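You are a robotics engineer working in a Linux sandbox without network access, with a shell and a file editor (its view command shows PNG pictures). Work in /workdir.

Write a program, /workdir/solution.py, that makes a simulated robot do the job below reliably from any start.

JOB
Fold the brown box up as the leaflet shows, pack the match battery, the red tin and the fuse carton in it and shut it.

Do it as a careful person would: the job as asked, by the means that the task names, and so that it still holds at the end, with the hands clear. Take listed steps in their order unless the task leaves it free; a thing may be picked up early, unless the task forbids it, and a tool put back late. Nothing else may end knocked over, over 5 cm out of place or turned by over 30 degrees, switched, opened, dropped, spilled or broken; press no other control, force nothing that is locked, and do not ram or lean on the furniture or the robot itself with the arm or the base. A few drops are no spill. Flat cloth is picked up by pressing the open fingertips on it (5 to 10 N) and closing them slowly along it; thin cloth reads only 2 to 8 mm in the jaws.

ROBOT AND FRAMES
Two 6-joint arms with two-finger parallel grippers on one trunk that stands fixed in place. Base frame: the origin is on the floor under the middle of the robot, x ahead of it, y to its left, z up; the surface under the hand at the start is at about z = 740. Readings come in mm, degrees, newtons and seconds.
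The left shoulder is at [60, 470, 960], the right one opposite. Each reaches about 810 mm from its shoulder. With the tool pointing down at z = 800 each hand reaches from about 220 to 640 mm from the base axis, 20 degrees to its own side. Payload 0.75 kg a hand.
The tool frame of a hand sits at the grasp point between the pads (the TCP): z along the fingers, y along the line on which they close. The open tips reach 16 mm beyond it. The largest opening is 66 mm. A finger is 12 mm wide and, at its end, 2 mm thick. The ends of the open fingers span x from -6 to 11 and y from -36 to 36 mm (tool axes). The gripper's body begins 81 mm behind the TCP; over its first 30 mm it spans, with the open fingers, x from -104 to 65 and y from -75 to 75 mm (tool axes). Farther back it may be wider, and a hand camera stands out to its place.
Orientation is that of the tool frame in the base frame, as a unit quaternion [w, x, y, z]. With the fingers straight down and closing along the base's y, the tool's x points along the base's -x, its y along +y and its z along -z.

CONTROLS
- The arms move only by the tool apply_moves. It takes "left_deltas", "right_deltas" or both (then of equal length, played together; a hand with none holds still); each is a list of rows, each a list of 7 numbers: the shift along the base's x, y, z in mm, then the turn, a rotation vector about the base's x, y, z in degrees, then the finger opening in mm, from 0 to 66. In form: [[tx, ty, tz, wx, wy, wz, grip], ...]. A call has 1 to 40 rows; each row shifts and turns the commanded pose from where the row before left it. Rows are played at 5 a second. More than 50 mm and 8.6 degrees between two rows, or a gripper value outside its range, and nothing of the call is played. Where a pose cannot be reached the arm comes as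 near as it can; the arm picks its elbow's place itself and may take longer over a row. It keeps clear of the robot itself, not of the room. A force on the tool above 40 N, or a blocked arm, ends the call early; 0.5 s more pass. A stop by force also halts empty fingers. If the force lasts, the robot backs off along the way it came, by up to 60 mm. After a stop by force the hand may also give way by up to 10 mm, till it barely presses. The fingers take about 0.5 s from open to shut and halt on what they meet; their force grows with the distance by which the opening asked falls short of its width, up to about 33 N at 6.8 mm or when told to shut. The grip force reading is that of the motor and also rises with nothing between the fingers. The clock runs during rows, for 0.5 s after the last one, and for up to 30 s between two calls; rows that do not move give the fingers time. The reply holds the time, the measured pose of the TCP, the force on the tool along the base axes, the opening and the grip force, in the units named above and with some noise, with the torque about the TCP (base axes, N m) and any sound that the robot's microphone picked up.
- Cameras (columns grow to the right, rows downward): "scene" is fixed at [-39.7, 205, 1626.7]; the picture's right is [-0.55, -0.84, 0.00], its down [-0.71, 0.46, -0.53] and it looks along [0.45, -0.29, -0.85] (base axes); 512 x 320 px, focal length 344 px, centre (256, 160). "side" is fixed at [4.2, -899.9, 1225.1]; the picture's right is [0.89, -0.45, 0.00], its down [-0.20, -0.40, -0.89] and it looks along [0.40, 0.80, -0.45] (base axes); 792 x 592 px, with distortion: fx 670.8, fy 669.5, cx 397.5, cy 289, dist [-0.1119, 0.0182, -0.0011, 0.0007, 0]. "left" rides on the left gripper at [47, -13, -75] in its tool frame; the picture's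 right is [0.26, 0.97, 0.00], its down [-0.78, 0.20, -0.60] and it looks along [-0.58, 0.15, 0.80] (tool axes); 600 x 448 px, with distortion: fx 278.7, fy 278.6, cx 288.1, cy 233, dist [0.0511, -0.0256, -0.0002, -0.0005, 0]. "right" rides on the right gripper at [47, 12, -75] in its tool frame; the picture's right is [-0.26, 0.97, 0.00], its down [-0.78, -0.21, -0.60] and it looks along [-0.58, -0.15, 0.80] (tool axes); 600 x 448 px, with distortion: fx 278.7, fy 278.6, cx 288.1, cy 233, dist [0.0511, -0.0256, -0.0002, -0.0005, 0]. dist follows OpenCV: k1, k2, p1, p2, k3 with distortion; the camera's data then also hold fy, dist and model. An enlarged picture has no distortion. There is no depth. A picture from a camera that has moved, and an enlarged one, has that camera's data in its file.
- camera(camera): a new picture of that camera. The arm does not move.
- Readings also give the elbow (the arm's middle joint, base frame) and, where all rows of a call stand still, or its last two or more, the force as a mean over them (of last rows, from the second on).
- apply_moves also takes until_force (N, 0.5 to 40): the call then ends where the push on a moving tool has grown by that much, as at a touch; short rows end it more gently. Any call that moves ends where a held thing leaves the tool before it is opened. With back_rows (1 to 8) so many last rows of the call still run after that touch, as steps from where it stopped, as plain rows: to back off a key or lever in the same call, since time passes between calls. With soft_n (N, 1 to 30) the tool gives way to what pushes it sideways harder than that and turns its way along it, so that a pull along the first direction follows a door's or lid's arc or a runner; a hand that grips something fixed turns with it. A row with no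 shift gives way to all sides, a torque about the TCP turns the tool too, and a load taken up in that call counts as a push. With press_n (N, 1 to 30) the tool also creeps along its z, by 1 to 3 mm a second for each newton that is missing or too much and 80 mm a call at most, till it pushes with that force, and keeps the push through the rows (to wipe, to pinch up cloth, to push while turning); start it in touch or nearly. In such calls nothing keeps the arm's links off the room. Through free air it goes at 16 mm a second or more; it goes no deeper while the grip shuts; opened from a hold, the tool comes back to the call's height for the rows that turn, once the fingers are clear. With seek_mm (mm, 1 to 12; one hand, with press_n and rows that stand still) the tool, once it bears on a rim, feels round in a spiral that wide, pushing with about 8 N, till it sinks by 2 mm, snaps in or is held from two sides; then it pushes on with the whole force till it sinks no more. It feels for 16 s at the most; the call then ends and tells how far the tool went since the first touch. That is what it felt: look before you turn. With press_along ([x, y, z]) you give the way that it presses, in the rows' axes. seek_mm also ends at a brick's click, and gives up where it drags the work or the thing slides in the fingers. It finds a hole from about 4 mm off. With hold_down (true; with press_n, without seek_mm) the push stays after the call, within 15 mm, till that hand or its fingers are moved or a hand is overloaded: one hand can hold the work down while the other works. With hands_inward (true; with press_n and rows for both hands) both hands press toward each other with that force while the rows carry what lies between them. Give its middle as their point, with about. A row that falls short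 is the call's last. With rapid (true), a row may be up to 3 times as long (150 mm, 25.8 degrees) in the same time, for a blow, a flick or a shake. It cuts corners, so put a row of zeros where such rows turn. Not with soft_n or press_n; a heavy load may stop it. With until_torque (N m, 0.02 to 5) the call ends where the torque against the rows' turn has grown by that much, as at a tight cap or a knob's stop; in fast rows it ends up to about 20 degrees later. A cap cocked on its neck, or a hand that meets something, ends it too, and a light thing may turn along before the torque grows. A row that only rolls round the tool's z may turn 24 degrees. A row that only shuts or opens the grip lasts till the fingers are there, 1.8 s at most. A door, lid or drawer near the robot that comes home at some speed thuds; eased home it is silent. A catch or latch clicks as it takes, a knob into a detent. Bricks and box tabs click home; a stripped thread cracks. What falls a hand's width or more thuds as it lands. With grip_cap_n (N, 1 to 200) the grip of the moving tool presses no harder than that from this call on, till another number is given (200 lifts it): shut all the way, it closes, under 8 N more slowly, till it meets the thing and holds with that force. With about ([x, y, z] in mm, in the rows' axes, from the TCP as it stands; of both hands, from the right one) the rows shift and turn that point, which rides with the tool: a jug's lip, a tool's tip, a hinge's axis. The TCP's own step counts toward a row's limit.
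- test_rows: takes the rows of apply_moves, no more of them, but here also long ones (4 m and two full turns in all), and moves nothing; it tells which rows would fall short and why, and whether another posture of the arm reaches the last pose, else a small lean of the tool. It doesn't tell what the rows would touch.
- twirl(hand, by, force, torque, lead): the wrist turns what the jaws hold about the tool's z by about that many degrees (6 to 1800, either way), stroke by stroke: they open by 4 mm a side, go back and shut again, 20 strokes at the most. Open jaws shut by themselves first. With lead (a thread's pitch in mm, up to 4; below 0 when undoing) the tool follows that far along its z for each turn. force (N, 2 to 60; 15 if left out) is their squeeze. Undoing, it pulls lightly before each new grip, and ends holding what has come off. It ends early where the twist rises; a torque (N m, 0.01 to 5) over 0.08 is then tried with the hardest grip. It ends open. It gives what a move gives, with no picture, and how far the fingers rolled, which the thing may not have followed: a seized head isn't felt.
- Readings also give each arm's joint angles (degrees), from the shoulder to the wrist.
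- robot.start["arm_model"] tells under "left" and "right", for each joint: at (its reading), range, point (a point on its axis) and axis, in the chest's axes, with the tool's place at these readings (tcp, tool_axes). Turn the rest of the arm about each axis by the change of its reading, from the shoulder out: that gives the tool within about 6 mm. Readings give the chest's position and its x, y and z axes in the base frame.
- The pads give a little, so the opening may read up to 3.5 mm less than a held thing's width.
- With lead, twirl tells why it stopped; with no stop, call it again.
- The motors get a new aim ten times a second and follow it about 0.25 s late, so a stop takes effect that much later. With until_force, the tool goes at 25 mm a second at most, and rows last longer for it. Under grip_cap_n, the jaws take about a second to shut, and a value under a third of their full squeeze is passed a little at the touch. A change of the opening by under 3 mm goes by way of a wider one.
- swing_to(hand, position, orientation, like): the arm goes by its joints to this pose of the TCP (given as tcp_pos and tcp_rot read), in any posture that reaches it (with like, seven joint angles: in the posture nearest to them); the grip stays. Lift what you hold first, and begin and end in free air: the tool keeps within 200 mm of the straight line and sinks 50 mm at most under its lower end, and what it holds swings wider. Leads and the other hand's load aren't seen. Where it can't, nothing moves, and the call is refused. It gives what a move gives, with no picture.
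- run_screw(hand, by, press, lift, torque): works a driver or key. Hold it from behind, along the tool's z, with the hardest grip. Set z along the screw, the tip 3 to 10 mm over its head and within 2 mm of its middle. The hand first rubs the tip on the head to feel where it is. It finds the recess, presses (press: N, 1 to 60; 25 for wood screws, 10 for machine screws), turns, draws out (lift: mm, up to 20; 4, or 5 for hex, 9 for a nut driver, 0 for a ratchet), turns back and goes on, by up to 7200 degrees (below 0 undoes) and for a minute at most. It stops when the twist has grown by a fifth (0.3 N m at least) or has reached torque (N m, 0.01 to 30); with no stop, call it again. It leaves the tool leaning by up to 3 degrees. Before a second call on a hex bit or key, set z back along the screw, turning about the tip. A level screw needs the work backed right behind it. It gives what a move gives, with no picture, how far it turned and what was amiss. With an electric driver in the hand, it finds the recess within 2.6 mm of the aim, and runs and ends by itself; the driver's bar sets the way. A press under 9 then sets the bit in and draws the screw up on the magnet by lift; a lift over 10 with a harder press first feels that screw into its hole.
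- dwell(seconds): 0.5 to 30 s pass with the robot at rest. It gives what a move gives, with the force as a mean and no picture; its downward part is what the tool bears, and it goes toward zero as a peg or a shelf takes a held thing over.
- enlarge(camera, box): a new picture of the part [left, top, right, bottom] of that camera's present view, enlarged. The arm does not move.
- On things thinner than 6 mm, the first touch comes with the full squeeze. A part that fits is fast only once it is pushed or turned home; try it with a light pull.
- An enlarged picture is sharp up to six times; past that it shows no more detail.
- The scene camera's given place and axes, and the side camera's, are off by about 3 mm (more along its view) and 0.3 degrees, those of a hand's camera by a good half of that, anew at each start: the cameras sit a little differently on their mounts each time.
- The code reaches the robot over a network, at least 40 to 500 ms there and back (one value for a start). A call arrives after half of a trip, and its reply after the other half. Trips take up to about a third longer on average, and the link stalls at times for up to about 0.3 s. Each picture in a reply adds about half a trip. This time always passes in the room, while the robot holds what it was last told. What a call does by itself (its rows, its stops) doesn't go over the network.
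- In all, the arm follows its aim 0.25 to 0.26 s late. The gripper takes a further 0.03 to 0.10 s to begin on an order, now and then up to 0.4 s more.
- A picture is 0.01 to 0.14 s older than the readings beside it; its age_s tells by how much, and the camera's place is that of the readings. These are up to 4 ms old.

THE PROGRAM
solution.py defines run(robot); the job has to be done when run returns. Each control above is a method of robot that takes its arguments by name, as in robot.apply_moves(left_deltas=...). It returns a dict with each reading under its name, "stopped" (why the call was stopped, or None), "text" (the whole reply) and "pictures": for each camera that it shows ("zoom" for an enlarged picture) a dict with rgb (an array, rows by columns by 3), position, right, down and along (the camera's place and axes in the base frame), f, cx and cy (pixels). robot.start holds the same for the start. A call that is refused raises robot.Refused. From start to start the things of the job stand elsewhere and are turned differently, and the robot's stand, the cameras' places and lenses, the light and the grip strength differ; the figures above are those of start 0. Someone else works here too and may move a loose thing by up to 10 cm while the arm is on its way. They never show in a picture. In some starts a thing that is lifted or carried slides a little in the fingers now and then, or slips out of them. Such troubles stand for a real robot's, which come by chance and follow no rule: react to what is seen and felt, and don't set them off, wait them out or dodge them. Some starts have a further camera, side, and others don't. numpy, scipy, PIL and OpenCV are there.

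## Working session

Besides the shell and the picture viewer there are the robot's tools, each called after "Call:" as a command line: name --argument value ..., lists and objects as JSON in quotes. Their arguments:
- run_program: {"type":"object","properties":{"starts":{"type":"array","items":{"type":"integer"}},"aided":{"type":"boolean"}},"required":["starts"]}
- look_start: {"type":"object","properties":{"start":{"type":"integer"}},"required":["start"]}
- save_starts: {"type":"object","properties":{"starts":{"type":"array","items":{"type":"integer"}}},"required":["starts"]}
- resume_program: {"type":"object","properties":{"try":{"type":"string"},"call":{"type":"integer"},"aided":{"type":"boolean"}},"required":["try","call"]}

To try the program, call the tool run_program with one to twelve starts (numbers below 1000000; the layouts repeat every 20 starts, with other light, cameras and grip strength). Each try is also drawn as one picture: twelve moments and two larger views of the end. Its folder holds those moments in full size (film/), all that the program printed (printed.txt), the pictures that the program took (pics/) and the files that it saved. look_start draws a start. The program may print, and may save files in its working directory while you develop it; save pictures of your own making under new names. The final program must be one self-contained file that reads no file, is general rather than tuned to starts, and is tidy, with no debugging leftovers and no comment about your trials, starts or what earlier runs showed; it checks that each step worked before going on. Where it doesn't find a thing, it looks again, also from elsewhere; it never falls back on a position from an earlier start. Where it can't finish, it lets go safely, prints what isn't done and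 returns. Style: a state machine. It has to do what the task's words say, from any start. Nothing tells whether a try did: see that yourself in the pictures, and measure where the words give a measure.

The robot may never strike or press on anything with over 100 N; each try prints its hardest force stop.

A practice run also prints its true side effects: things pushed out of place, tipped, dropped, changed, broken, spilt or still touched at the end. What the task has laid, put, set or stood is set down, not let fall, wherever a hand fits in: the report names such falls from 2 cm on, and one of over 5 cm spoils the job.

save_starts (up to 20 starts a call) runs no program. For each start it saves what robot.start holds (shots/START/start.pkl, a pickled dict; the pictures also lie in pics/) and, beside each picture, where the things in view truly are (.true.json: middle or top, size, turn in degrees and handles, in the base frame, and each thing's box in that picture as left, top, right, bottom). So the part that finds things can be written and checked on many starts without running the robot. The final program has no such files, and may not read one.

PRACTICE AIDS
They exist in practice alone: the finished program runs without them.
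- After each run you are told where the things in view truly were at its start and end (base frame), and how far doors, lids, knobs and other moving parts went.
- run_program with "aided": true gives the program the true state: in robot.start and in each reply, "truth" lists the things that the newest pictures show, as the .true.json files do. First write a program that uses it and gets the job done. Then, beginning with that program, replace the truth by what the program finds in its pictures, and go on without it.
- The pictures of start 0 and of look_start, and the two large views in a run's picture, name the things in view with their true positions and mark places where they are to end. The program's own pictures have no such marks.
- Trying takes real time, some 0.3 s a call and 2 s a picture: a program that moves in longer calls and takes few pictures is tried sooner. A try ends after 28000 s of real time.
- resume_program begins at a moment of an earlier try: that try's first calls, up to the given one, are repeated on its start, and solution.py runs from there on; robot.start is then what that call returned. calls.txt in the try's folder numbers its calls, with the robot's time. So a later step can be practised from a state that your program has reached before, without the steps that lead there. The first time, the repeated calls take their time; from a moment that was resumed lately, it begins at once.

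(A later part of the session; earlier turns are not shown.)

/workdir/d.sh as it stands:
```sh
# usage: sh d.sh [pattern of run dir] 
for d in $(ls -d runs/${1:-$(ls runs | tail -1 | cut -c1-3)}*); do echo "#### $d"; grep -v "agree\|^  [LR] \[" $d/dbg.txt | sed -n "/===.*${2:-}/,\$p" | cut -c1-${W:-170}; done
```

```bash
cd /workdir && for r in 050 051 052 053 054; do echo "### $r"; ls -d runs/${r}*; cat runs/${r}_start15/dbg.txt | cut -c1-170 | tail -26; done
```

```text
### 050
runs/050_start15
25 330.4 roll in [ 2.5 -2.5 11.1] out [26.  32.7] phi 42 F [ 3. -2. 18.] g 29.9 16.4 inner 74.8  348 -52 5
26 331.7 spread in [ 0.5 -1.   2.6] out [41.7 42.5] phi 44 F [-15.  -4.  10.] g 55.4 0.0 inner 35.4  346 -48 5
27 334.3 roll in [-0.6 -1.7  2.5] out [57.3  1.5] phi -1 F [-1. -2. 10.] g 55.9 0.1 inner 33.1  346 -47 5
28 336.3 spread in [-1.6 -1.9  3.1] out [2.5 3. ] phi -2 F [ 9.  5. 11.] g 2.1 29.6 inner 78.9  348 -43 5
29 337.4 pinch in [-1.9 -1.   3.1] out [2.2 3. ] phi -2 F [7. 3. 9.] g 2.1 29.3 inner 79.3  349 -43 5
31 340.2 left in [-2.9  0.8 69. ] out [35.2 69. ] phi 0 F [-1.  0. -4.] g 36.1 0.0 inner 41.1  349 -53 6
36 344.9 pinned [ -3.4 -37.2   5.3] F [-1.9  1.7 16.3] g 17.9 0.2 inner:41 nbe:83 top:1 fbe:82 nfe:83 ffe:84 fs:82 ns:86 | 349 -53 6
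39 348.1 behind [  0.3 197.1  26.6] F [-2.7  4.2  3. ] g 0.1 25.5 inner:41 nbe:83 top:1 fbe:82 nfe:83 ffe:84 fs:82 ns:86 | 349 -53 6
40 354.4 roll [ 1.  72.  68.1] F [-4.1  6.7  3.7] g 48.5 0.1 inner:88 nbe:83 top:10 front:68 fbe:82 nfe:86 ffe:85 fs:82 ns:84 | 349 -53 6
41 355.6 roll [ 1.2 71.8 61.7] F [ 3.1 -2.8 16.9] g 49.2 2.6 inner:98 nbe:83 top:10 front:67 fbe:82 nfe:86 ffe:86 fs:82 ns:84 | 349 -53 6
42 356.9 roll [ 1.2 73.  54.4] F [-1.3  6.8 17.9] g 48.6 1.7 inner:109 nbe:83 top:11 front:66 fbe:82 nfe:89 ffe:89 fs:90 ns:90 | 349 -53 6
43 358.1 roll [ 1.2 68.6 52.7] F [-0.6  0.5 20.5] g 49.3 2.5 inner:109 nbe:83 top:11 front:71 fbe:82 nfe:95 ffe:95 fs:91 ns:91 | 349 -53 6
45 359.5 roll [ 1.4 68.  52.4] F [-2.8  8.4 23.7] g 49.3 2.3 inner:111 nbe:83 top:10 front:72 fbe:82 nfe:96 ffe:96 fs:91 ns:91 | 349 -53 6
46 360.9 roll [ 1.4 67.5 52.1] F [-4.   6.1 23.5] g 49.2 2.5 inner:112 nbe:83 top:9 front:72 fbe:82 nfe:96 ffe:96 fs:91 ns:91 | 349 -53 6
47 362.2 roll [ 1.1 67.  51.6] F [-1.2  4.8 22.4] g 49.6 3.8 inner:112 nbe:83 top:8 front:73 fbe:82 nfe:96 ffe:96 fs:92 ns:92 | 349 -53 6
49 363.6 roll [ 1.1 66.8 51.3] F [-0.   0.8 23.4] g 49.3 3.5 inner:112 nbe:83 top:8 front:73 fbe:82 nfe:96 ffe:96 fs:92 ns:92 | 349 -53 6
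50 364.8 roll [ 1.4 66.5 51.1] F [-0.8 -0.8 20.7] g 49.3 4.0 inner:112 nbe:83 top:8 front:74 fbe:82 nfe:96 ffe:95 fs:92 ns:92 | 349 -53 6
51 366.1 roll [ 1.5 66.2 51. ] F [ 1.2 -1.3 20.6] g 49.0 2.8 inner:113 nbe:83 top:8 front:74 fbe:82 nfe:95 ffe:94 fs:92 ns:92 | 349 -53 6
53 367.5 roll [ 1.2 66.3 50.7] F [-4.5  8.8 18.3] g 39.4 0.4 inner:113 nbe:83 top:8 front:74 fbe:82 nfe:94 ffe:94 fs:92 ns:92 | 349 -53 6
55 368.9 roll [ 0.8 65.6 49.7] F [-2.9  6.8 16.1] g 33.9 13.2 inner:119 nbe:83 top:3 front:76 fbe:82 nfe:95 ffe:95 fs:92 ns:92 | 349 -53 6
57 370.4 roll [ 0.7 64.2 48. ] F [-3.5  7.3 14.1] g 32.4 27.8 inner:125 nbe:83 top:-3 front:80 fbe:82 nfe:96 ffe:96 fs:92 ns:92 | 349 -53 6
59 371.8 roll [ 0.7 63.5 47.1] F [-0.2  2.5 11.2] g 32.0 27.1 inner:126 nbe:83 top:-3 front:82 fbe:82 nfe:96 ffe:96 fs:92 ns:92 | 349 -53 6
61 373.2 roll [ 0.5 62.9 45.9] F [-0.9  1.5 11. ] g 32.0 27.6 inner:126 nbe:83 top:-2 front:83 fbe:82 nfe:96 ffe:96 fs:92 ns:92 | 349 -53 6
63 374.6 roll [ 0.4 63.8 45.9] F [ 1.8 -1.7 16.4] g 29.8 33.4 inner:127 nbe:83 top:-2 front:84 fbe:82 nfe:96 ffe:96 fs:92 ns:92 | 349 -53 6
65 376.6 roll [ 0.3 70.3 46.2] F [1.3 0.2 9.7] g 17.7 33.2 inner:135 nbe:83 front:91 fbe:82 nfe:96 ffe:96 fs:92 ns:92 | 349 -53 6
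69 None end inner:77 nbe:83 top:1 front:48 fbe:82 nfe:84 ffe:84 fs:84 ns:86 | 347 -55 6
### 051
runs/051_start15
3 348.2 behind [  1.9 197.6  28.6] F [-0.5  1.5  3. ] g 0.0 26.0 inner:41 nbe:83 top:1 fbe:82 ns:86 fs:82 ffe:84 nfe:83 | 349 -53 6
4 355.6 roll [ 0.7 72.4 67.1] F [-3.8  7.3  2.8] g 47.2 0.1 inner:93 nbe:83 top:10 fbe:82 front:64 ns:84 fs:82 ffe:84 nfe:85 | 349 -53 6
(78, 8, 82) [-0.  57.2 68.4] 47.346987445345235
5 356.8 roll [ 0.3 58.5 65.2] F [ 2.4 -1.4  1.7] g 47.6 0.4 inner:92 nbe:83 top:9 fbe:82 front:74 ns:84 fs:82 ffe:86 nfe:87 | 349 -53 6
(90, 8, 82) [-0.  43.9 60.8] 47.346987445345285
7 358.3 roll [ 0.3 47.  59.8] F [-3.6  7.7  4.1] g 48.2 1.7 inner:90 nbe:83 top:9 fbe:82 front:85 ns:84 fs:82 ffe:89 nfe:89 | 349 -53 6
(91, 8, 100) [-0.  44.7 47.2] 43.311007862924676
9 359.7 roll [-0.  48.3 46. ] F [-3.3  7.2  5.2] g 42.9 0.0 inner:104 nbe:83 top:10 fbe:82 front:90 ns:84 fs:82 ffe:91 nfe:91 | 349 -53 6
(91, 8, 115) [-0.  49.2 37.3] 38.422634587749975
11 361.2 roll [ 0.1 50.3 41.4] F [-4.3  8.2 10.9] g 38.2 1.5 inner:109 nbe:83 top:13 fbe:82 front:91 ns:84 fs:82 ffe:91 nfe:91 | 349 -53 6
(91, 10, 128) [-0.  55.9 28.9] 31.77985799393568
13 362.6 roll [ 0.2 54.4 37.9] F [-5.2 10.7 18.1] g 33.8 12.1 inner:115 nbe:83 top:13 fbe:82 front:90 ns:84 fs:83 ffe:90 nfe:90 | 349 -53 6
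(91, 15, 135) [-0.  62.2 23.5] 25.496985410500574
15 364.6 roll [ 0.5 60.3 35.2] F [-1.5  6.3 20.9] g 28.7 15.4 inner:119 nbe:83 top:18 fbe:82 front:90 ns:85 fs:84 ffe:91 nfe:91 | 349 -54 6
(91, 30, 130) [-0.  67.1 19.6] 20.634946767074403
17 366.5 roll [ 0.8 65.7 32.3] F [-5.3 12.3 20.2] g 23.3 16.0 inner:122 nbe:83 top:26 fbe:82 front:90 ns:86 fs:86 ffe:90 nfe:90 | 349 -54 6
(91, 50, 120) [-0.  72.3 16. ] 15.50377011073388
19 368.5 roll [ 1.1 70.6 29.6] F [-2.4  6.9 17.3] g 17.8 12.2 inner:124 nbe:83 top:34 fbe:82 front:90 ns:87 fs:87 ffe:90 nfe:90 | 349 -54 6
(91, 70, 110) [-0.  78.3 13.1] 9.486916873147551
21 370.4 roll [ 1.1 76.4 27.6] F [-7.1 14.5 15.9] g 12.2 14.0 inner:123 nbe:83 top:48 fbe:82 front:90 ns:87 fs:87 ffe:90 nfe:90 | 349 -54 6
23 372.0 roll [ 1.4 80.6 25.9] F [-3.2  9.  14.4] g 8.0 32.5 inner:122 nbe:83 top:57 fbe:82 front:91 ns:88 fs:88 ffe:90 nfe:90 | 349 -54 6
27 None end inner:73 nbe:83 top:26 fbe:82 front:52 ns:86 fs:84 ffe:84 nfe:84 | 348 -56 6
### 052
runs/052_start15
6 358.1 roll [46.6 46.7 60.5] F [-3.5  7.3  4.2] g 47.8 0.0 inner:88 nbe:83 top:9 fbe:82 front:87 ns:84 fs:82 ffe:89 nfe:89 | 349 -53 6
(91, 8, 100) [45.  44.7 47.2] 43.31100786292467
7 359.3 roll [46.2 48.3 45.5] F [-3.7  7.4  5.4] g 43.6 0.0 inner:104 nbe:83 top:10 fbe:82 front:90 ns:84 fs:82 ffe:91 nfe:91 | 349 -53 6
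(91, 8, 115) [45.  49.2 37.3] 38.42263458774997
8 360.5 roll [46.4 50.3 41.3] F [-3.7  6.5  9.6] g 38.6 0.4 inner:109 nbe:83 top:13 fbe:82 front:91 ns:84 fs:82 ffe:91 nfe:91 | 349 -53 6
(91, 10, 128) [45.  55.9 28.9] 31.779857993935686
9 361.8 roll [46.4 54.5 38.5] F [-4.7  8.8 17.4] g 34.1 14.6 inner:115 nbe:83 top:13 fbe:82 front:90 ns:84 fs:83 ffe:90 nfe:90 | 349 -53 6
(91, 15, 135) [45.  62.2 23.5] 25.49698541050059
10 363.5 roll [46.9 60.1 36.6] F [-1.7  4.5 21.3] g 28.8 16.3 inner:119 nbe:83 top:16 fbe:82 front:90 ns:84 fs:84 ffe:90 nfe:91 | 349 -54 6
(91, 30, 130) [45.  67.1 19.6] 20.634946767074393
11 365.2 roll [47.1 65.2 34.2] F [-7.4 13.4 21.7] g 24.1 15.5 inner:120 nbe:83 top:24 fbe:82 front:90 ns:86 fs:86 ffe:90 nfe:90 | 349 -54 6
(91, 50, 120) [45.  72.3 16. ] 15.50377011073388
12 367.0 roll [47.4 71.1 31.8] F [-7.9 15.8 20.7] g 17.6 11.9 inner:125 nbe:83 top:33 fbe:82 front:90 ns:87 fs:87 ffe:90 nfe:90 | 349 -54 6
(91, 70, 110) [45.  78.3 13.1] 9.486916873147559
13 368.7 roll [47.7 76.2 29.9] F [-6.8 12.2 15.3] g 12.6 17.4 inner:123 nbe:83 top:46 fbe:82 front:90 ns:87 fs:87 ffe:90 nfe:90 | 349 -54 6
14 370.1 roll [45.7 81.  28. ] F [-7.4 14.3 16.1] g 8.2 27.0 inner:122 nbe:83 top:56 fbe:82 front:91 ns:88 fs:88 ffe:90 nfe:90 | 350 -54 5
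22 377.9 above [-85.3  84.   65.4] F [ 3.6  6.7 -2.3] g 9.7 0.0 inner:120 nbe:83 top:59 fbe:82 front:90 ns:88 fs:88 ffe:90 nfe:90 | 350 -56 5
25 380.1 press [-83.8  82.5  58.4] F [-2.3 -2.3  3.5] g 9.7 0.1 inner:120 nbe:83 top:59 fbe:82 front:90 ns:88 fs:88 ffe:90 nfe:90 | 350 -56 5
25 380.1 left [46.6 85.4 28.2] F [-3.5  7.  13.8] g 8.0 27.1 inner:120 nbe:83 top:59 fbe:82 front:90 ns:88 fs:88 ffe:90 nfe:90 | 350 -56 5
26 381.3 press [-83.8  82.5  58.2] F [ 3.5  4.7 21.1] g 9.5 0.0 inner:120 nbe:83 top:60 fbe:82 front:90 ns:88 fs:88 ffe:90 nfe:90 | 350 -56 5
26 381.3 left [46.7 85.3 28.1] F [-3.2  9.  13.9] g 8.0 26.3 inner:120 nbe:83 top:60 fbe:82 front:90 ns:88 fs:88 ffe:90 nfe:90 | 350 -56 5
27 382.6 press [-83.8  82.5  58.1] F [ 0.4  1.7 25.1] g 9.5 0.1 inner:119 nbe:83 top:60 fbe:82 front:90 ns:88 fs:88 ffe:90 nfe:90 | 350 -56 5
27 382.6 left [46.7 85.2 28. ] F [-2.7  6.7 13.5] g 8.0 26.7 inner:119 nbe:83 top:60 fbe:82 front:90 ns:88 fs:88 ffe:90 nfe:90 | 350 -56 5
28 383.8 press [-83.8  82.4  58. ] F [-0.9  0.3 34.1] g 9.5 0.1 inner:119 nbe:83 top:61 fbe:82 front:90 ns:88 fs:88 ffe:90 nfe:90 | 350 -56 5
28 383.8 left [46.8 85.2 27.9] F [-3.1  6.8 13.7] g 8.1 27.1 inner:119 nbe:83 top:61 fbe:82 front:90 ns:88 fs:88 ffe:90 nfe:90 | 350 -56 5
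34 None end inner:73 nbe:83 top:34 fbe:82 front:52 ns:86 fs:85 ffe:85 nfe:84 | 353 -55 5
### 053
runs/053_start15
2 379.3 loose [45.4 82.8 24.2] F [-5.4  9.8  1.1] g 14.7 2.9 ffe:90 inner:120 top:51 front:90 nfe:90 ns:88 fs:88 nbe:83 fbe:82 | 350 -57 5 tilt 1
3 381.1 down [46.3 82.5 10.8] F [-1.4  4.5  4.7] g 15.8 2.4 ffe:90 inner:118 top:54 front:90 nfe:90 ns:88 fs:88 nbe:83 fbe:82 | 350 -57 6
4 382.2 down [45.2 81.8  6.2] F [-6.7 10.8  9.2] g 16.2 2.0 ffe:90 inner:119 top:52 front:90 nfe:90 ns:88 fs:88 nbe:83 fbe:82 | 350 -55 6
5 383.6 deep [46.  84.9  6.1] F [-4.6  8.5  2.7] g 8.5 28.1 ffe:90 inner:121 top:58 front:90 nfe:90 ns:88 fs:88 nbe:83 fbe:82 | 350 -58 6
6 385.0 deep [45.9 84.9  6.2] F [-4.4  9.3  3.3] g 8.5 28.1 ffe:90 inner:121 top:59 front:90 nfe:90 ns:88 fs:88 nbe:83 fbe:82 | 350 -58 6
8 387.3 press [-78.8  86.6  59. ] F [2.5 3.3 9.9] g 9.6 0.1 ffe:90 inner:120 top:59 front:90 nfe:90 ns:88 fs:88 nbe:83 fbe:82 | 350 -58 6
8 387.3 left [46.1 84.9  6.1] F [-3.4  7.3  3.4] g 8.5 27.7 ffe:90 inner:120 top:59 front:90 nfe:90 ns:88 fs:88 nbe:83 fbe:82 | 350 -58 6
9 388.5 press [-78.9  86.5  58.8] F [ 5.2 11.7 26.3] g 9.6 0.1 ffe:90 inner:120 top:60 front:90 nfe:90 ns:88 fs:88 nbe:83 fbe:82 | 350 -58 6
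9 388.5 left [46.1 84.9  6.1] F [-3.4  7.4  1.9] g 8.5 27.8 ffe:90 inner:120 top:60 front:90 nfe:90 ns:88 fs:88 nbe:83 fbe:82 | 350 -58 6
10 390.4 light [46.1 84.8  6. ] F [-0.2 -0.7  4.3] g 8.8 13.8 ffe:90 inner:119 top:61 front:90 nfe:90 ns:88 fs:88 nbe:83 fbe:82 | 350 -58 6
11 392.2 light [46.2 84.7  5.8] F [ 0.6 -1.1  4.5] g 8.8 7.1 ffe:90 inner:117 top:62 front:90 nfe:90 ns:88 fs:88 nbe:83 fbe:82 | 350 -58 6
12 393.4 press [-78.8  87.2  58.5] F [ 0.2 -0.2 31.6] g 9.6 0.0 ffe:90 inner:116 top:63 front:90 nfe:90 ns:88 fs:88 nbe:83 fbe:82 | 350 -59 6
12 393.4 left [46.3 85.8  5.8] F [0.5 0.  4.7] g 8.9 7.3 ffe:90 inner:116 top:63 front:90 nfe:90 ns:88 fs:88 nbe:83 fbe:82 | 350 -59 6
13 395.3 hard [46.4 85.7  5.8] F [-0.1  0.3  5. ] g 8.8 33.0 ffe:90 inner:116 top:64 front:90 nfe:90 ns:88 fs:88 nbe:83 fbe:82 | 350 -59 6
18 None end ffe:89 inner:99 top:44 front:87 nfe:89 ns:88 fs:88 nbe:83 fbe:82 back:-1 | 358 -42 5 tilt 19
### 054
runs/054_start15
lean 3.5147935654170777
2 394.9 hard [46.4 85.9  5.9] F [-1.8  2.9  6.3] g 8.2 33.1 nfe:90 front:90 inner:116 top:64 ns:88 fs:88 nbe:83 fbe:82 | 350 -59 6
3 396.0 roll 3 6.4 [46.3 86.1  5.6] F [-5.2 10.8 11.5] g 8.8 33.4 nfe:90 front:90 inner:113 top:67 ns:88 fs:88 nbe:83 fbe:82 | 350 -59 6
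4 397.0 roll 6 9.2 [46.2 86.9  5.3] F [-9.  15.3 12.3] g 10.3 33.1 nfe:90 front:90 inner:109 top:71 ns:88 fs:88 nbe:83 fbe:82 | 350 -59 6
5 398.1 roll 9 12.1 [44.5 87.8  5.8] F [-9.1 17.8 12.4] g 12.7 33.1 nfe:90 front:90 inner:107 top:73 ns:88 fs:88 nbe:83 fbe:82 | 351 -59 5
6 399.1 roll 12 13.7 [45.2 88.8  6.2] F [-7.6 16.7 11.3] g 14.3 32.8 nfe:90 front:90 inner:107 top:73 ns:88 fs:88 nbe:83 fbe:82 | 351 -60 5
```

```bash
cd /workdir && grep -n "'top'\|\"top\"\|wall top" dev/*.py src/t*.py src_lid_ok/t*.py | cut -c1-200 | head -20; for r in 046 047 048 049; do echo "### $r"; ls -d runs/${r}*; tail -14 runs/${r}_*/dbg.txt | cut -c1-170; done; ls runs/068_start9 runs/069_start9; cat my/slot.py | head -30
```

```text
dev/model0.py:13: 'top':('front',(0,137.5),(1,0),both([(98.5,137.5),(98.5,144.4)])),
dev/model0.py:14: 'inner':('top',(0,144.4),(1,0),both([(98.5,144.4),(95.7,194),(73.5,194),(71.5,197.3),(41,197.3),(39,194)])),
dev/model0.py:20:TRUE={'left side':'side+','right side':'side-','left front ear':'fear+','right front ear':'fear-','left back ear':'bear+','right back ear':'bear-','front wall':'front','wall top':'top
src/t8.py:1:SHOW=['back','lid','flap','far wing','near wing','top','far side','near side']
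src_lid_ok/t8.py:1:SHOW=['back','lid','flap','far wing','near wing','top','far side','near side']
### 046
runs/046_start15
7 178.7 ear landed [-82.7 -56.2   3.5] F [ 2.3  1.4 15. ] g 62.3 0.0 ns:86 nfe:-9 nbe:-9 fs:84 ffe:-4 fbe:-4 | 397 -154 0
8 179.9 sweep [-82.3 -56.3   3.6] F [-0.9 -0.7 14.6] g 62.4 0.1 ns:86 nfe:-8 nbe:-9 fs:84 ffe:-4 fbe:-4 | 397 -154 0
10 181.3 sweep [-83.7 -54.5   3.4] F [-0.8 -0.8 15.8] g 61.3 0.0 ns:86 nfe:-8 nbe:-9 fs:84 ffe:-4 fbe:-4 | 397 -155 1
12 182.7 sweep [-83.2 -55.4   3.3] F [ 0.2  1.4 17.4] g 60.3 0.8 ns:88 nfe:-8 nbe:1 fs:84 ffe:-4 fbe:-4 | 396 -155 1
14 184.0 sweep [-82.6 -56.3   3.4] F [-1.9 -2.  17. ] g 59.0 0.3 ns:91 nfe:-8 nbe:8 fs:84 ffe:-4 fbe:-4 | 395 -155 1
16 185.4 sweep [-82.6 -56.9   3.4] F [-1.8 -0.5 19. ] g 57.0 0.0 ns:97 nfe:-8 nbe:12 fs:84 ffe:-4 fbe:-4 | 395 -155 1
18 187.2 sweep [-83.  -56.6   3.8] F [-6.3 -3.8 22.1] g 56.9 5.7 ns:101 nfe:-8 nbe:13 back:-1 fs:84 ffe:-4 fbe:-4 | 395 -156 1
20 189.0 sweep [-81.9 -57.    5.4] F [-7.2 -2.4 26.8] g 51.9 6.2 ns:106 nfe:-8 nbe:15 back:-3 fs:84 ffe:-4 fbe:-4 lid:2 | 382 -139 15 tilt 1
22 190.6 sweep [-82.4 -58.7   6. ] F [-9.4 -1.8 30. ] g 46.9 7.5 ns:107 nfe:-8 nbe:17 front:1 back:-4 fs:84 ffe:-4 fbe:-4 lid:3 | 361 -125 28 tilt 1
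### 047
runs/047_start15
8 186.7 stroke [-116.6  -43.5   45. ] F [ 4.8  5.  -2.7] g 0.2 26.0 ns:91 nfe:-8 fs:84 ffe:-4 fbe:-4 | 421 -148 5
9 189.5 stroked [-103.8 -111.4   94.6] F [-0.2  0.7 -4.5] g 0.2 25.6 ns:86 nfe:-8 nbe:2 fs:84 ffe:-4 fbe:-4 | 422 -148 5
13 196.9 stroke [-111.3   51.5   48.1] F [ 5.5  5.9 -3.5] g 0.2 25.8 ns:96 nfe:2 nbe:1 fs:84 ffe:-4 fbe:-4 | 424 -148 6
14 199.7 stroked [-86.8 119.3  86. ] F [-0.5  0.3 -3.8] g 0.2 26.0 ns:86 nfe:1 front:-1 fs:84 ffe:-4 fbe:-4 | 423 -148 6
20 209.1 stroke [85.2 43.  39.9] F [-3.8 -4.7  3.8] g 0.2 26.0 ns:86 nfe:1 fs:129 ffe:-3 fbe:-4 | 398 -156 0
21 211.9 stroked [ 61.9 113.2  75.5] F [ 1.   0.7 -4.9] g 0.2 26.2 ns:86 nfe:1 front:-1 fs:86 ffe:-2 fbe:-4 | 398 -156 0
26 220.1 stroke [ 94.8 -46.6  50.5] F [-6.7 -5.5  2.4] g 0.2 25.4 ns:85 nfe:1 fs:109 ffe:-2 | 393 -157 -1
27 222.9 stroked [  84.1 -104.6   90.6] F [-0.2  0.5 -4.8] g 0.2 26.2 ns:85 nfe:1 fs:84 ffe:-3 fbe:2 | 388 -158 -2
30 226.5 stroke [121.  -22.8  43.6] F [10.1  5.7 -4.3] g 0.2 25.9 ns:85 nfe:1 fs:84 ffe:-3 fbe:2 | 388 -158 -2
31 228.3 stroked [155.2 -19.6  90.5] F [ 0.4  0.8 -4.1] g 0.2 25.9 ns:85 nfe:1 fs:84 ffe:-3 fbe:2 | 388 -158 -2
34 233.1 stroke [-101.6  -27.9   48.3] F [-4.2 -3.9  1.6] g 0.2 25.4 ns:105 nfe:1 fs:84 ffe:-3 fbe:2 | 388 -158 -2
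35 234.9 stroked [-131.7  -29.5   92.5] F [ 0.1 -0.4 -6. ] g 0.2 25.4 ns:86 nfe:1 fs:84 ffe:-3 fbe:2 | 388 -158 -2
43 249.3 pinched in [-1.2  0.7 12.2] out [ 2.8 12.2] phi 0 F [2. 3. 3.] g 2.0 33.2 near side 89.5  389 -157 -2
46 254.4 left in [-14.    2.6  67.5] out [23.3 68.2] phi 1 F [-0.  0. -3.] g 35.7 0.2 near side 85.8  337 -37 6
### 048
runs/048_start15
near back ear -1 198.80827878445163 134.98288706746118
8 184.9 held [-104.3 -129.1   27.9] F [-1.3 -2.1  2.7] g 1.8 32.7 ns:89 nfe:-8 nbe:-3 fs:84 ffe:-4 fbe:-4 | 397 -154 0
9 187.4 twisted [ -70.3 -116.2   30.1] F [-3.6 -3.3  1.1] g 1.8 32.6 ns:91 nfe:-8 nbe:43 front:-2 top:1 fs:84 inner:1 ffe:-4 fbe:-4 | 397 -154 0
10 189.4 twisted [-56.4 -82.9  30.7] F [-4.3 -4.6  0.6] g 1.9 33.2 ns:90 nfe:-8 nbe:90 front:-1 back:-1 fs:84 inner:1 ffe:-4 fbe:-4 | 397 -154 0
11 191.4 twisted [-70.3 -50.8  31.4] F [-3.7 -3.4 -0.5] g 1.9 32.7 ns:89 nfe:-8 nbe:134 front:-2 back:-1 fs:84 inner:1 ffe:-4 fbe:-4 | 397 -154 0
12 192.9 twisted [-84.6 -41.   30.6] F [ 4.7  5.3 -5.3] g 1.8 32.8 ns:90 nfe:-8 nbe:156 front:-2 fs:84 inner:1 ffe:-4 fbe:-4 | 397 -154 0
14 196.5 let go [-59.  -82.5  72.6] F [-0.3 -0.7 -4.8] g 21.7 0.1 ns:86 nfe:-8 nbe:80 fs:84 ffe:-4 fbe:-4 | 396 -154 0
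far back ear 1 98.77386700143569 279.3368235774956
18 204.2 held [ 104.2 -127.    34.2] F [ 6.3  2.  -0.3] g 1.8 33.0 ns:86 nfe:-8 nbe:80 fs:89 ffe:-3 fbe:-2 | 396 -154 0
19 206.3 twisted [  69.7 -114.1   34.7] F [ 7.4  4.3 -1.1] g 1.8 33.0 ns:86 nfe:-8 nbe:80 fs:90 ffe:-3 fbe:45 | 396 -154 0
20 208.5 twisted [ 55.9 -81.7  34.3] F [-9.2 -3.8  7.8] g 1.8 33.2 ns:86 nfe:-8 nbe:80 fs:90 ffe:-3 fbe:90 | 397 -154 0
21 210.5 twisted [ 68.  -49.   33.4] F [-7.2 -2.9 10.3] g 1.8 32.9 ns:86 nfe:-8 nbe:80 fs:92 ffe:-3 fbe:135 | 397 -154 0
22 212.0 twisted [ 83.6 -38.9  33.7] F [-12.2  -3.2  15.2] g 1.8 32.5 ns:86 nfe:-8 nbe:80 fs:92 ffe:-3 fbe:158 | 397 -154 0
24 215.8 let go [ 58.2 -95.5  62.8] F [ 0.2 -0.4 -4.4] g 21.8 0.1 ns:86 nfe:-8 nbe:80 fs:84 ffe:-3 fbe:82 | 399 -154 1
### 049
runs/049_start15
37 237.9 twisted [55.6 84.2 35.6] F [11.8 10.2  0.1] g 1.9 32.5 ns:86 nfe:-8 nbe:84 fs:90 ffe:90 fbe:82 | 377 -222 1
38 239.9 twisted [68.5 53.3 34.6] F [ 7.   6.  -0.6] g 1.9 33.4 ns:86 nfe:-8 nbe:84 fs:91 ffe:135 fbe:82 | 373 -223 0
39 241.6 twisted [86.1 42.  34.9] F [-6.5 -1.6  5.3] g 2.0 33.5 ns:86 nfe:-8 nbe:84 fs:91 ffe:162 fbe:82 | 373 -223 0
41 245.6 let go [59.2 75.2 66.8] F [-0.4  0.1 -4.3] g 21.7 0.1 ns:86 nfe:-8 nbe:84 fs:82 ffe:85 fbe:82 | 373 -223 0
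near front ear -1 305.9248529363763 125.28400002840172
44 252.3 held [-102.1  129.7   29.7] F [-3.4 -4.9  3.7] g 1.8 33.2 ns:91 nbe:84 fs:82 ffe:84 fbe:82 | 373 -223 0
45 254.3 twisted [-71.  117.5  29.7] F [-2.1  1.4 -2.5] g 1.7 32.6 ns:90 nfe:44 nbe:84 back:-1 fs:82 ffe:84 fbe:82 | 373 -223 0 tilt 1
46 256.6 twisted [-57.2  85.3  29.4] F [ 1.5  7.9 -3.7] g 1.7 33.0 ns:90 nfe:89 nbe:84 back:-1 fs:82 ffe:84 fbe:82 | 373 -223 0 tilt 1
47 258.8 twisted [-69.8  52.6  32.6] F [-0.4  7.7 -6. ] g 1.7 33.5 ns:90 nfe:134 nbe:84 front:-1 back:-2 fs:82 inner:1 ffe:84 fbe:82 | 374 -222 0 tilt 1
48 260.5 twisted [-87.6  41.9  34. ] F [ 2.4  9.4 -6.8] g 2.4 32.9 ns:87 nfe:159 nbe:84 front:-4 top:1 fs:82 inner:2 ffe:84 fbe:82 | 381 -223 2
50 264.5 let go [-53.9  75.8  73.5] F [-0.4 -0.4 -5.4] g 22.0 0.0 ns:84 nfe:84 nbe:84 front:-2 fs:82 ffe:84 fbe:82 | 381 -223 2
57 276.5 pinched in [-1.3  2.   9.3] out [2.4 9.3] phi 0 F [2. 3. 2.] g 1.7 32.9 near side 89.6  383 -223 2
60 282.4 left in [-16.2   6.1  68.3] out [21.5 69.2] phi 1 F [ 0. -0. -4.] g 35.8 0.0 near side 86.2  345 -37 6
62 None end ns:86 nfe:84 nbe:84 fs:82 ffe:84 fbe:82 | 345 -37 6
runs/068_start9:
calls.txt
cp0000.pkl
cp0036.pkl
cp0069.pkl
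cp0110.pkl
cp0140.pkl
cp0159.pkl
cp0178.pkl
dbg.txt
film
film.png
item03.pkl
look01.pkl
look02.pkl
look04.pkl
look05.pkl
look06.pkl
look07.pkl
look08.pkl
pics
printed.txt
solution.py
start.pkl

runs/069_start9:
calls.txt
cp0110.pkl
cp0161.pkl
cp0222.pkl
cp0256.pkl
cp0314.pkl
cp0375.pkl
dbg.txt
film
film.png
look01.pkl
look02.pkl
look03.pkl
look04.pkl
look05.pkl
look06.pkl
look07.pkl
look08.pkl
look09.pkl
look10.pkl
look11.pkl
pics
printed.txt
solution.py
start.pkl
import sys; sys.argv=['x']; __name__='m'
exec(open('my/cal.py').read())
out=[]
for run in('004_start15','004_start18'):
    L=pickle.load(open(f'runs/{run}/log.pkl','rb')); T={t['name']:t for t in L['start']['truth']}
    a=np.array(T['brown box front wall']['centre'])-T['brown box lid']['centre']
    c=np.array(T['brown box']['centre'])+[0,0,.4]; Rb=rot([0,0,np.arctan2(a[1],a[0])-np.pi/2])
    C=[]
    for l in L['log']:
        p=l['reply']['pictures'][l['cam']]; S=Rb@[-56,120,1.5]+c; xy=proj(p,S)
        if 80<xy[0]<520 and 60<xy[1]<380 and (S-p['position'])@p['along']>0: C.append((np.linalg.norm(S-p['position']),id(p),p))
    for d,_,p in sorted(C)[:2]:
        r=fit(p,c,Rb); q=moved(p,r[0]); print(d,r[1:3],Rb.T@(q['position']-c))
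        u,v=np.meshgrid(np.arange(-110,-20,.2),np.arange(205,60,-.2)); xy=proj(q,np.stack([u,v,0*u+1.5],-1)@Rb.T+c).astype('f4')
        im=cv2.remap(p['rgb'][...,::-1],xy[...,0],xy[...,1],cv2.INTER_CUBIC).copy()
        for vv in(75,80,86.5,137.5,144.4,194,197.3): y=int((205-vv)/.2); cv2.line(im,(120,y),(200,y),(255,0,0),1); cv2.putText(im,str(vv),(80,y),0,.4,(255,0,0),1)
        out.append(im)
cv2.imwrite('my/a.png',np.hstack(out))
```

```bash
cd /workdir && W=200 sh d.sh 069 | tail -60
```

```text
98 388.6 R twisted [63.  55.9 36.7] F [ 3.  3. -2.] g 1.9 33.0 ffe:124 | 384 -227 1
99 391.2 R twisted [90.  36.7 36.6] F [-9. -5.  8.] g 1.9 33.0 fs:91 ffe:164 | 384 -227 1
102 396.9 R let go [50.1 79.6 58. ] F [ 1.  0. -5.] g 21.8 0.0 fs:80 ffe:84 | 385 -227 2
105 403.6 R held [-101.3  129.    29.1] F [-2. -5.  2.] g 1.7 33.2 ns:89 nfe:-2 | 385 -227 1
106 407.2 R twisted [-51.6  89.8  31.1] F [ 6.  6. -5.] g 1.7 33.1 nfe:81 | 385 -227 1 tilt 1
107 409.8 R twisted [-60.9  53.1  34.7] F [ 8.  5. -7.] g 1.7 33.1 front:-4 top:2 inner:3 nfe:127 | 384 -227 1 tilt 1
108 412.2 R twisted [-89.4  37.9  33.9] F [ 6.  3. -6.] g 1.8 33.1 ns:87 nfe:160 | 377 -229 -1 tilt 1
111 417.3 R let go [-62.6  83.8  70.5] F [ 0.  0. -4.] g 21.8 0.1 front:-1 inner:0 ns:83 nfe:84 | 377 -229 -1
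===== 112 418.7 CREASE_INNER
117 430.6 LOOK 4 fs:80 ns:83 ffe:87 nfe:87 fbe:88 nbe:88 | 372.8 -234.3 -1.1   TRUE fs:80 fbe:85 ffe:84 ns:83 nbe:84 nfe:84 | 377 -229 -1
123 442.2   table in [-10.   4.] out [57.8 -2. ] phi -5 F [ 0. -1. 11.] g 66.1 0.5  | 377 -229 -1
125 444.6   landed in [-9.8  0.7] out [58.4  0.6] phi -0 F [-6.  5. 11.] g 66.2 0.7  | 377 -229 -1
126 445.8   bite in [0.2 0.7] out [50.3 -1.5] phi -3 F [-7.  7. 10.] g 48.2 3.2  | 378 -230 -1
127 446.6   roll in [0.4 0.3] out [50.2 -2.1] phi -3 F [ 0. -1. 24.] g 47.8 3.4  | 378 -230 -1
128 447.9   roll in [0.3 0.3] out [49.7 -1.1] phi -2 F [10. -6. 27.] g 47.4 15.9 top:-0 | 378 -230 -1
129 449.8   roll in [0.3 0. ] out [49.2  5.3] phi 6 F [ 5.  0. 30.] g 47.2 15.6 inner:9 | 378 -230 -1
130 452.4   roll in [ 0.3 -0.1] out [45.5 18. ] phi 22 F [ 8. -1. 24.] g 46.6 17.6 top:2 inner:22 | 378 -230 -1
131 455.5   roll in [0.6 0.9] out [30.9 37.2] phi 50 F [ 3.  0. 20.] g 45.3 18.9 top:5 inner:48 | 378 -230 -1
132 456.6   spread in [-0.3  0.3] out [35.3 43.7] phi 51 F [ 0.  2. 13.] g 54.2 0.1 top:-1 inner:20 | 378 -230 -1
133 459.4   roll in [-0.4  0.7] out [57.7  0.3] phi -0 F [-2.  1. 13.] g 56.1 0.0  | 378 -230 -1
134 460.6   spread in [0.2 0.4] out [46.2  0.5] phi 0 F [11. -6. 16.] g 44.0 18.2  | 377 -230 -1
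135 464.6   roll in [-0.1  1.1] out [29.2 34.6] phi 49 F [ 1. -0. 16.] g 42.5 16.0 top:5 inner:64 | 377 -230 -1
136 465.6   spread in [-0.6  0.3] out [36.9 43.6] phi 49 F [ 1.  0. 14.] g 55.3 0.1 top:-1 inner:30 | 377 -230 -1
137 468.4   roll in [-1.3  0.5] out [57.6  0.1] phi -0 F [-3.  2. 13.] g 56.9 0.0  | 377 -230 -1
138 469.7   spread in [0.6 0.5] out [33.4  0.1] phi -1 F [ 3. -3. 16.] g 30.8 4.2 inner:46 | 377 -229 -1
139 471.3   spread in [4.1 1. ] out [8.1 0.9] phi -1 F [ 6. -4. 13.] g 2.0 32.5 top:8 inner:79 | 378 -224 -1
140 472.3   pinch in [4.3 0.9] out [7.9 0.9] phi -1 F [ 6. -3. 14.] g 1.6 32.8  | 378 -224 -1
142 475.2   left in [-17.5  72.5] out [28.6 71.9] phi -1 F [ 1. -1. -4.] g 44.1 0.0 front:1 top:1 inner:42 | 377 -238 0
146 483.4 LOOK 5 fs:80 ns:83 ffe:87 nfe:87 fbe:87 nbe:88 inner:46 | 372.5 -242.4 -0.9   TRUE fs:80 fbe:84 ffe:84 inner:42 ns:82 nbe:83 nfe:83 | 377 -238 0
===== 146 483.4 FRONT
150 491.6   pinched in [-3. 16.] out [ 0.7 16.1] phi 0 F [2. 2. 2.] g 1.7 33.5 ns:89 | 378 -238 -1
153 498.2   left in [-27.6  61.4] out [16.4 72.5] phi 14 F [-0. -1. -3.] g 43.7 0.1 ns:83 | 388 -5 -8
164 528.4 LOOK 6 fs:80 ns:83 ffe:86 nfe:86 fbe:85 nbe:88 inner:44 | 386.0 -10.1 -8.9   TRUE fs:79 fbe:84 ffe:84 inner:41 ns:83 nbe:83 nfe:83 | 388 -5 -8
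168 536.6   pinched in [-3.4 16. ] out [ 0.5 16. ] phi 0 F [1. 2. 3.] g 1.9 33.4 ns:89 | 390 -5 -9
171 541.1   left in [-17.8  59.4] out [26.6 70.5] phi 14 F [ 0. -1. -5.] g 43.8 0.0 ns:83 | 384 -1 -7
182 571.0 LOOK 7 fs:80 ns:83 ffe:85 nfe:86 fbe:85 nbe:88 inner:44 | 381.7 -6.8 -7.1   TRUE fs:79 fbe:84 ffe:84 inner:41 ns:83 nbe:83 nfe:83 | 384 -1 -7
187 587.8 R pressed [ -0.4 -35.5   5.9] F [-0.  1. 13.] g 17.5 0.0  | 384 -1 -7
189 591.0 L behind [ 43.  197.3  28.7] F [-6.  1.  3.] g 0.0 24.5  | 384 -2 -7
190 598.6 L up [ 52.2 106.8  59.5] F [-7.  7.  2.] g 47.8 0.0 front:45 top:10 inner:99 | 384 -2 -7
191 601.0 L roll [45.1 68.7 41.6] F [-6.  7.  3.] g 44.1 1.0 ffe:88 front:26 inner:136 nfe:88 | 384 -3 -7
192 603.4 L roll [33.2 62.9 21.4] F [-2. -2.  6.] g 24.8 0.0 fs:83 ffe:92 front:17 top:1 inner:72 nfe:84 | 384 -3 -7
193 605.8 L roll [32.9 67.3 17.9] F [-11.   8.   5.] g 9.7 0.1 ffe:98 | 384 -3 -7
194 607.2 L rolled [33.7 67.7 17.6] F [-11.   7.   5.] g 0.0 26.6 ffe:102 | 384 -3 -7
204 626.2 LOOK 8 fs:81 ns:83 ffe:85 nfe:84 fbe:86 nbe:87 front:17 top:-1 inner:74 | 386.8 -7.9 -8.6   TRUE fs:80 fbe:84 ffe:84 front:17 inner:72 ns:83 nbe:83 nfe:84 | 389 -3 -8
===== 204 626.2 FRONT
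209 634.9   pinched in [-2.3 23.6] out [ 1.7 23.6] phi 0 F [2. 5. 2.] g 2.0 32.7 ns:90 | 389 -3 -8
212 639.3   left in [-16.2  57.4] out [28.  68.7] phi 14 F [-0. -1. -3.] g 43.7 0.1 front:13 ns:83 | 386 -2 -7
223 669.5 LOOK 9 fs:81 ns:83 ffe:86 nfe:84 fbe:85 nbe:87 front:12 top:-1 inner:75 | 384.1 -7.7 -7.7   TRUE fs:80 fbe:84 ffe:84 front:13 inner:71 ns:83 nbe:83 nfe:83 | 386 -2 -7
227 677.3   pinched in [-2.  13.9] out [ 1.7 13.9] phi 0 F [2. 9. 2.] g 1.7 32.6 ns:90 | 386 -3 -8
230 681.8   left in [-20.   59.1] out [24.8 70.1] phi 14 F [-0. -0. -4.] g 44.1 0.1 front:11 ns:83 | 385 0 -7
241 711.8 LOOK 10 fs:80 ns:83 ffe:85 nfe:84 fbe:85 nbe:87 front:11 top:-2 inner:75 | 383.2 -5.3 -7.6   TRUE fs:80 fbe:84 ffe:84 front:11 inner:71 ns:83 nbe:83 nfe:83 | 385 0 -7
247 729.6 R pressed [ -0.6 -35.6   5.8] F [ 1.  1. 17.] g 17.8 0.3  | 385 0 -7
250 733.8 L behind [ 43.9 176.7  41.5] F [-1. -0. -5.] g 0.1 26.0  | 385 0 -7
251 740.4 L up [47.1 98.4 64.3] F [-8.  5.  2.] g 47.8 0.3 front:19 top:3 inner:101 | 385 0 -7
252 742.8 L roll [46.7 72.5 42.3] F [-8.  7.  3.] g 43.4 0.5 front:20 top:7 inner:138 nfe:85 | 385 0 -7
253 745.3 L roll [44.6 76.4 22.7] F [ 1. -0.  5.] g 25.5 0.5 ffe:86 front:14 top:9 inner:155 | 385 0 -7
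254 747.7 L roll [44.8 81.3 17.2] F [-8.  7.  1.] g 9.3 0.0 ffe:89 front:11 top:1 inner:83 | 385 0 -7
255 749.1 L rolled [44.7 81.4 17.3] F [-8.  8.  1.] g 2.0 33.4 ffe:92 | 385 0 -7
265 768.6 LOOK 11 fs:79 ns:83 ffe:85 nfe:83 fbe:85 nbe:87 front:9 top:5 inner:80 | 382.0 -6.2 -7.5   TRUE fs:78 fbe:84 ffe:84 front:11 inner:83 ns:83 nbe:83 nfe:84 | 384 -1 -7
===== 265 768.6 FRONT
```

```bash
cd /workdir && cp -r src src_inner_first && W=200 sh d.sh 069 | head -48; cat my/ed.py
```

```text
#### runs/069_start9
===== 0 190.7 NEAR_SIDE
4 197.1   pinched in [-3.3 21.2] out [ 0.6 21.3] phi 1 F [2. 6. 1.] g 1.9 32.9 fs:90 | 338 -185 -28
7 202.6   left in [46.5 62.1] out [85.7 72.9] phi 12 F [ 0.  1. -4.] g 43.9 0.1 fs:80 | 414 -220 0
11 207.6 LOOK 1 fs:80 | 409.0 -225.0 -0.0   TRUE fs:80 | 414 -220 0
17 215.3   table in [-9.1  3.7] out [58.2 -2.1] phi -5 F [ 1.  1. 10.] g 65.6 0.0  | 414 -220 0
19 217.7   landed in [-7.5  0.6] out [60.6  0.6] phi 0 F [-1.  0. 18.] g 66.1 0.6  | 414 -220 0
20 219.4   bite in [-1.4  0.7] out [52.3 -1.7] phi -3 F [-2.  1. 17.] g 51.7 13.6  | 412 -220 0
21 220.3   roll in [1.1 0.5] out [52.2 -2.2] phi -3 F [ 1. -3. 28.] g 49.1 4.6  | 412 -220 0
22 221.3   roll in [2.1 0.6] out [52.2 -0.2] phi -1 F [ 6.  4. 24.] g 48.1 13.0 ns:2 | 412 -220 0
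23 222.9   roll in [1.8 0.3] out [51.6  5.5] phi 6 F [ 6. -0. 22.] g 48.1 12.8 ns:9 | 412 -220 0
24 225.7   roll in [1.3 0.6] out [47.4 18.9] phi 22 F [ 8. -0. 27.] g 47.6 19.8 ns:24 | 412 -220 1
25 228.4   roll in [0.5 0.4] out [32.4 38.3] phi 50 F [ 4. -2. 24.] g 47.6 18.4 ns:52 | 412 -220 1
26 229.9   spread in [1.3 0.4] out [37.5 45.2] phi 51 F [-5. -1. 16.] g 55.6 0.1 ns:20 | 412 -220 1
27 232.7   roll in [0.8 0.7] out [60.  -0.2] phi -1 F [ 1.  0. 17.] g 57.2 0.0  | 412 -220 1
28 234.0   spread in [4.  0.4] out [51.1 -0.1] phi -1 F [10.  4. 20.] g 45.1 17.7  | 409 -219 1
29 238.1   roll in [2.8 1. ] out [32.9 35.2] phi 49 F [ 4. -1. 20.] g 43.6 15.9 ns:69 | 409 -219 1
30 239.6   spread in [1.8 0.4] out [40.2 44.4] phi 49 F [-8. -3. 14.] g 56.4 0.0 ns:33 | 409 -219 1
31 242.2   roll in [1.3 0.8] out [60.7  0.3] phi -0 F [ 2.  2. 14.] g 57.4 0.1  | 409 -219 1
32 243.5   spread in [6.2 0.4] out [40.3  0.3] phi -0 F [ 5.  2. 20.] g 32.1 3.5 ns:47 | 405 -218 1
33 244.9   spread in [10.7  0.4] out [14.6  0.5] phi 0 F [ 7.  4. 16.] g 1.9 26.5 ns:88 | 400 -218 1
34 245.9   pinch in [10.4  0.5] out [14.5  0.5] phi 0 F [ 6.  4. 19.] g 2.1 26.4  | 400 -218 1
36 248.7   deep in [11.   5.4] out [15.   5.4] phi 0 F [-0.  0. -5.] g 2.0 33.4  | 400 -219 1 tilt 1
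38 252.8   over in [ 7.9 -0.1] out [10.6  2.8] phi 47 F [ 6.  2. 11.] g 2.0 32.9 ns:129 | 403 -218 1
39 255.2   back in [12.1  3. ] out [15.8  3. ] phi 0 F [-4. -4. -4.] g 1.7 33.0 ns:89 | 399 -221 0
42 259.5   wide in [-38.4   0.4] out [29.5  1.8] phi 1 F [-3. -2. 11.] g 65.9 0.3 ns:70 | 402 -221 0
43 262.7   130 in [-31.7   0.3] out [-4.6 26.6] phi 44 F [ 7.  4. 19.] g 35.8 0.0 ns:129 | 399 -221 0
44 266.1   squashed in [-26.2   3.6] out [-10.9  16.7] phi 40 F [11.  6. 31.] g 18.2 11.7 ns:146 nbe:-20 nfe:-20 | 399 -221 0
45 268.3   back in [ 3.3 22.2] out [20.9 23.7] phi 5 F [-3. -5. -3.] g 15.7 0.0 ns:79 nbe:-5 nfe:-5 | 411 -222 -1
47 270.9   left in [-13.6  75.8] out [32.  78.6] phi 3 F [ 0.  1. -4.] g 43.6 0.1  | 411 -222 -1
51 275.6 LOOK 2 fs:79 ns:79 | 406.0 -227.1 -1.9   TRUE fs:79 ns:79 nbe:-5 nfe:-5 | 411 -222 -1
===== 51 275.6 EARS
55 282.3   pinched in [-3.9 16.3] out [ 0.  16.3] phi 0 F [4. 3. 1.] g 1.9 33.0 ns:90 | 411 -222 -1
58 286.6   left in [ 4.9 64.4] out [49.4 76.8] phi 15 F [-1.  0. -4.] g 44.2 0.0 ns:82 | 381 -225 0
68 314.8 LOOK 3 fs:80 ns:82 | 376.3 -230.3 0.1   TRUE fs:79 ns:82 nbe:-5 nfe:-5 | 381 -225 0
74 331.9 L pressed [  0.5 184.3   6.5] F [-4.  7. 24.] g 65.7 0.1  | 381 -226 0
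77 339.0 R held [-104.4 -132.2   29.5] F [-5. -2.  2.] g 2.0 32.8 ns:90 nbe:-2 | 380 -226 0
78 342.9 R twisted [-53.3 -92.1  32.8] F [-2.  0.  0.] g 2.1 32.5 front:-2 nbe:79 | 380 -226 0
79 345.5 R twisted [-62.6 -53.5  31.1] F [-1. -0.  0.] g 2.1 33.2 nbe:125 | 380 -226 0
80 347.9 R twisted [-88.3 -35.1  31.1] F [ 7.  8. -6.] g 2.1 33.7 ns:88 nbe:162 | 380 -227 0
83 353.4 R let go [-59.2 -86.4  73.9] F [-0.  1. -5.] g 21.8 0.1 ns:82 nbe:84 | 379 -227 0
86 360.0 R held [ 104.6 -131.7   34.6] F [ 4. -0.  1.] g 2.0 32.5 fs:88 fbe:-4 | 379 -227 0
87 363.7 R twisted [ 56.5 -90.9  39.1] F [-8. -4.  1.] g 2.1 32.8 fs:90 fbe:80 front:1 | 382 -227 1 tilt 1
88 366.3 R twisted [ 66.4 -55.1  33.5] F [-5. -2.  3.] g 2.1 32.4 fs:92 fbe:126 | 385 -227 1
89 369.0 R twisted [ 92.  -36.9  34.8] F [-8. -6.  9.] g 2.0 33.0 fs:90 fbe:163 | 385 -227 1
92 374.7 R let go [ 52.  -83.2  70.1] F [ 1.  0. -4.] g 21.7 0.2 fs:80 fbe:85 | 385 -227 1
96 382.4 R held [105.7 133.3  37.3] F [-1. -2. -0.] g 1.9 33.0 fs:90 ffe:-2 | 385 -227 1
97 386.0 R twisted [56.3 92.  39.3] F [12.  9. -2.] g 1.9 33.1 ffe:80 front:-1 | 384 -227 1
def sub(f,a,b):
    f='/workdir/src/'+f; s=open(f).read(); assert s.count(a)==1,(f,a,s.count(a)); open(f,'w').write(s.replace(a,b))
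def cut(f,a,b,new):
    f='/workdir/src/'+f; s=open(f).read(); assert s.count(a)==1,(f,a,s.count(a)); i=s.index(a); j=s.index(b,i) if b else len(s); open(f,'w').write(s[:i]+new+s[j:])
```

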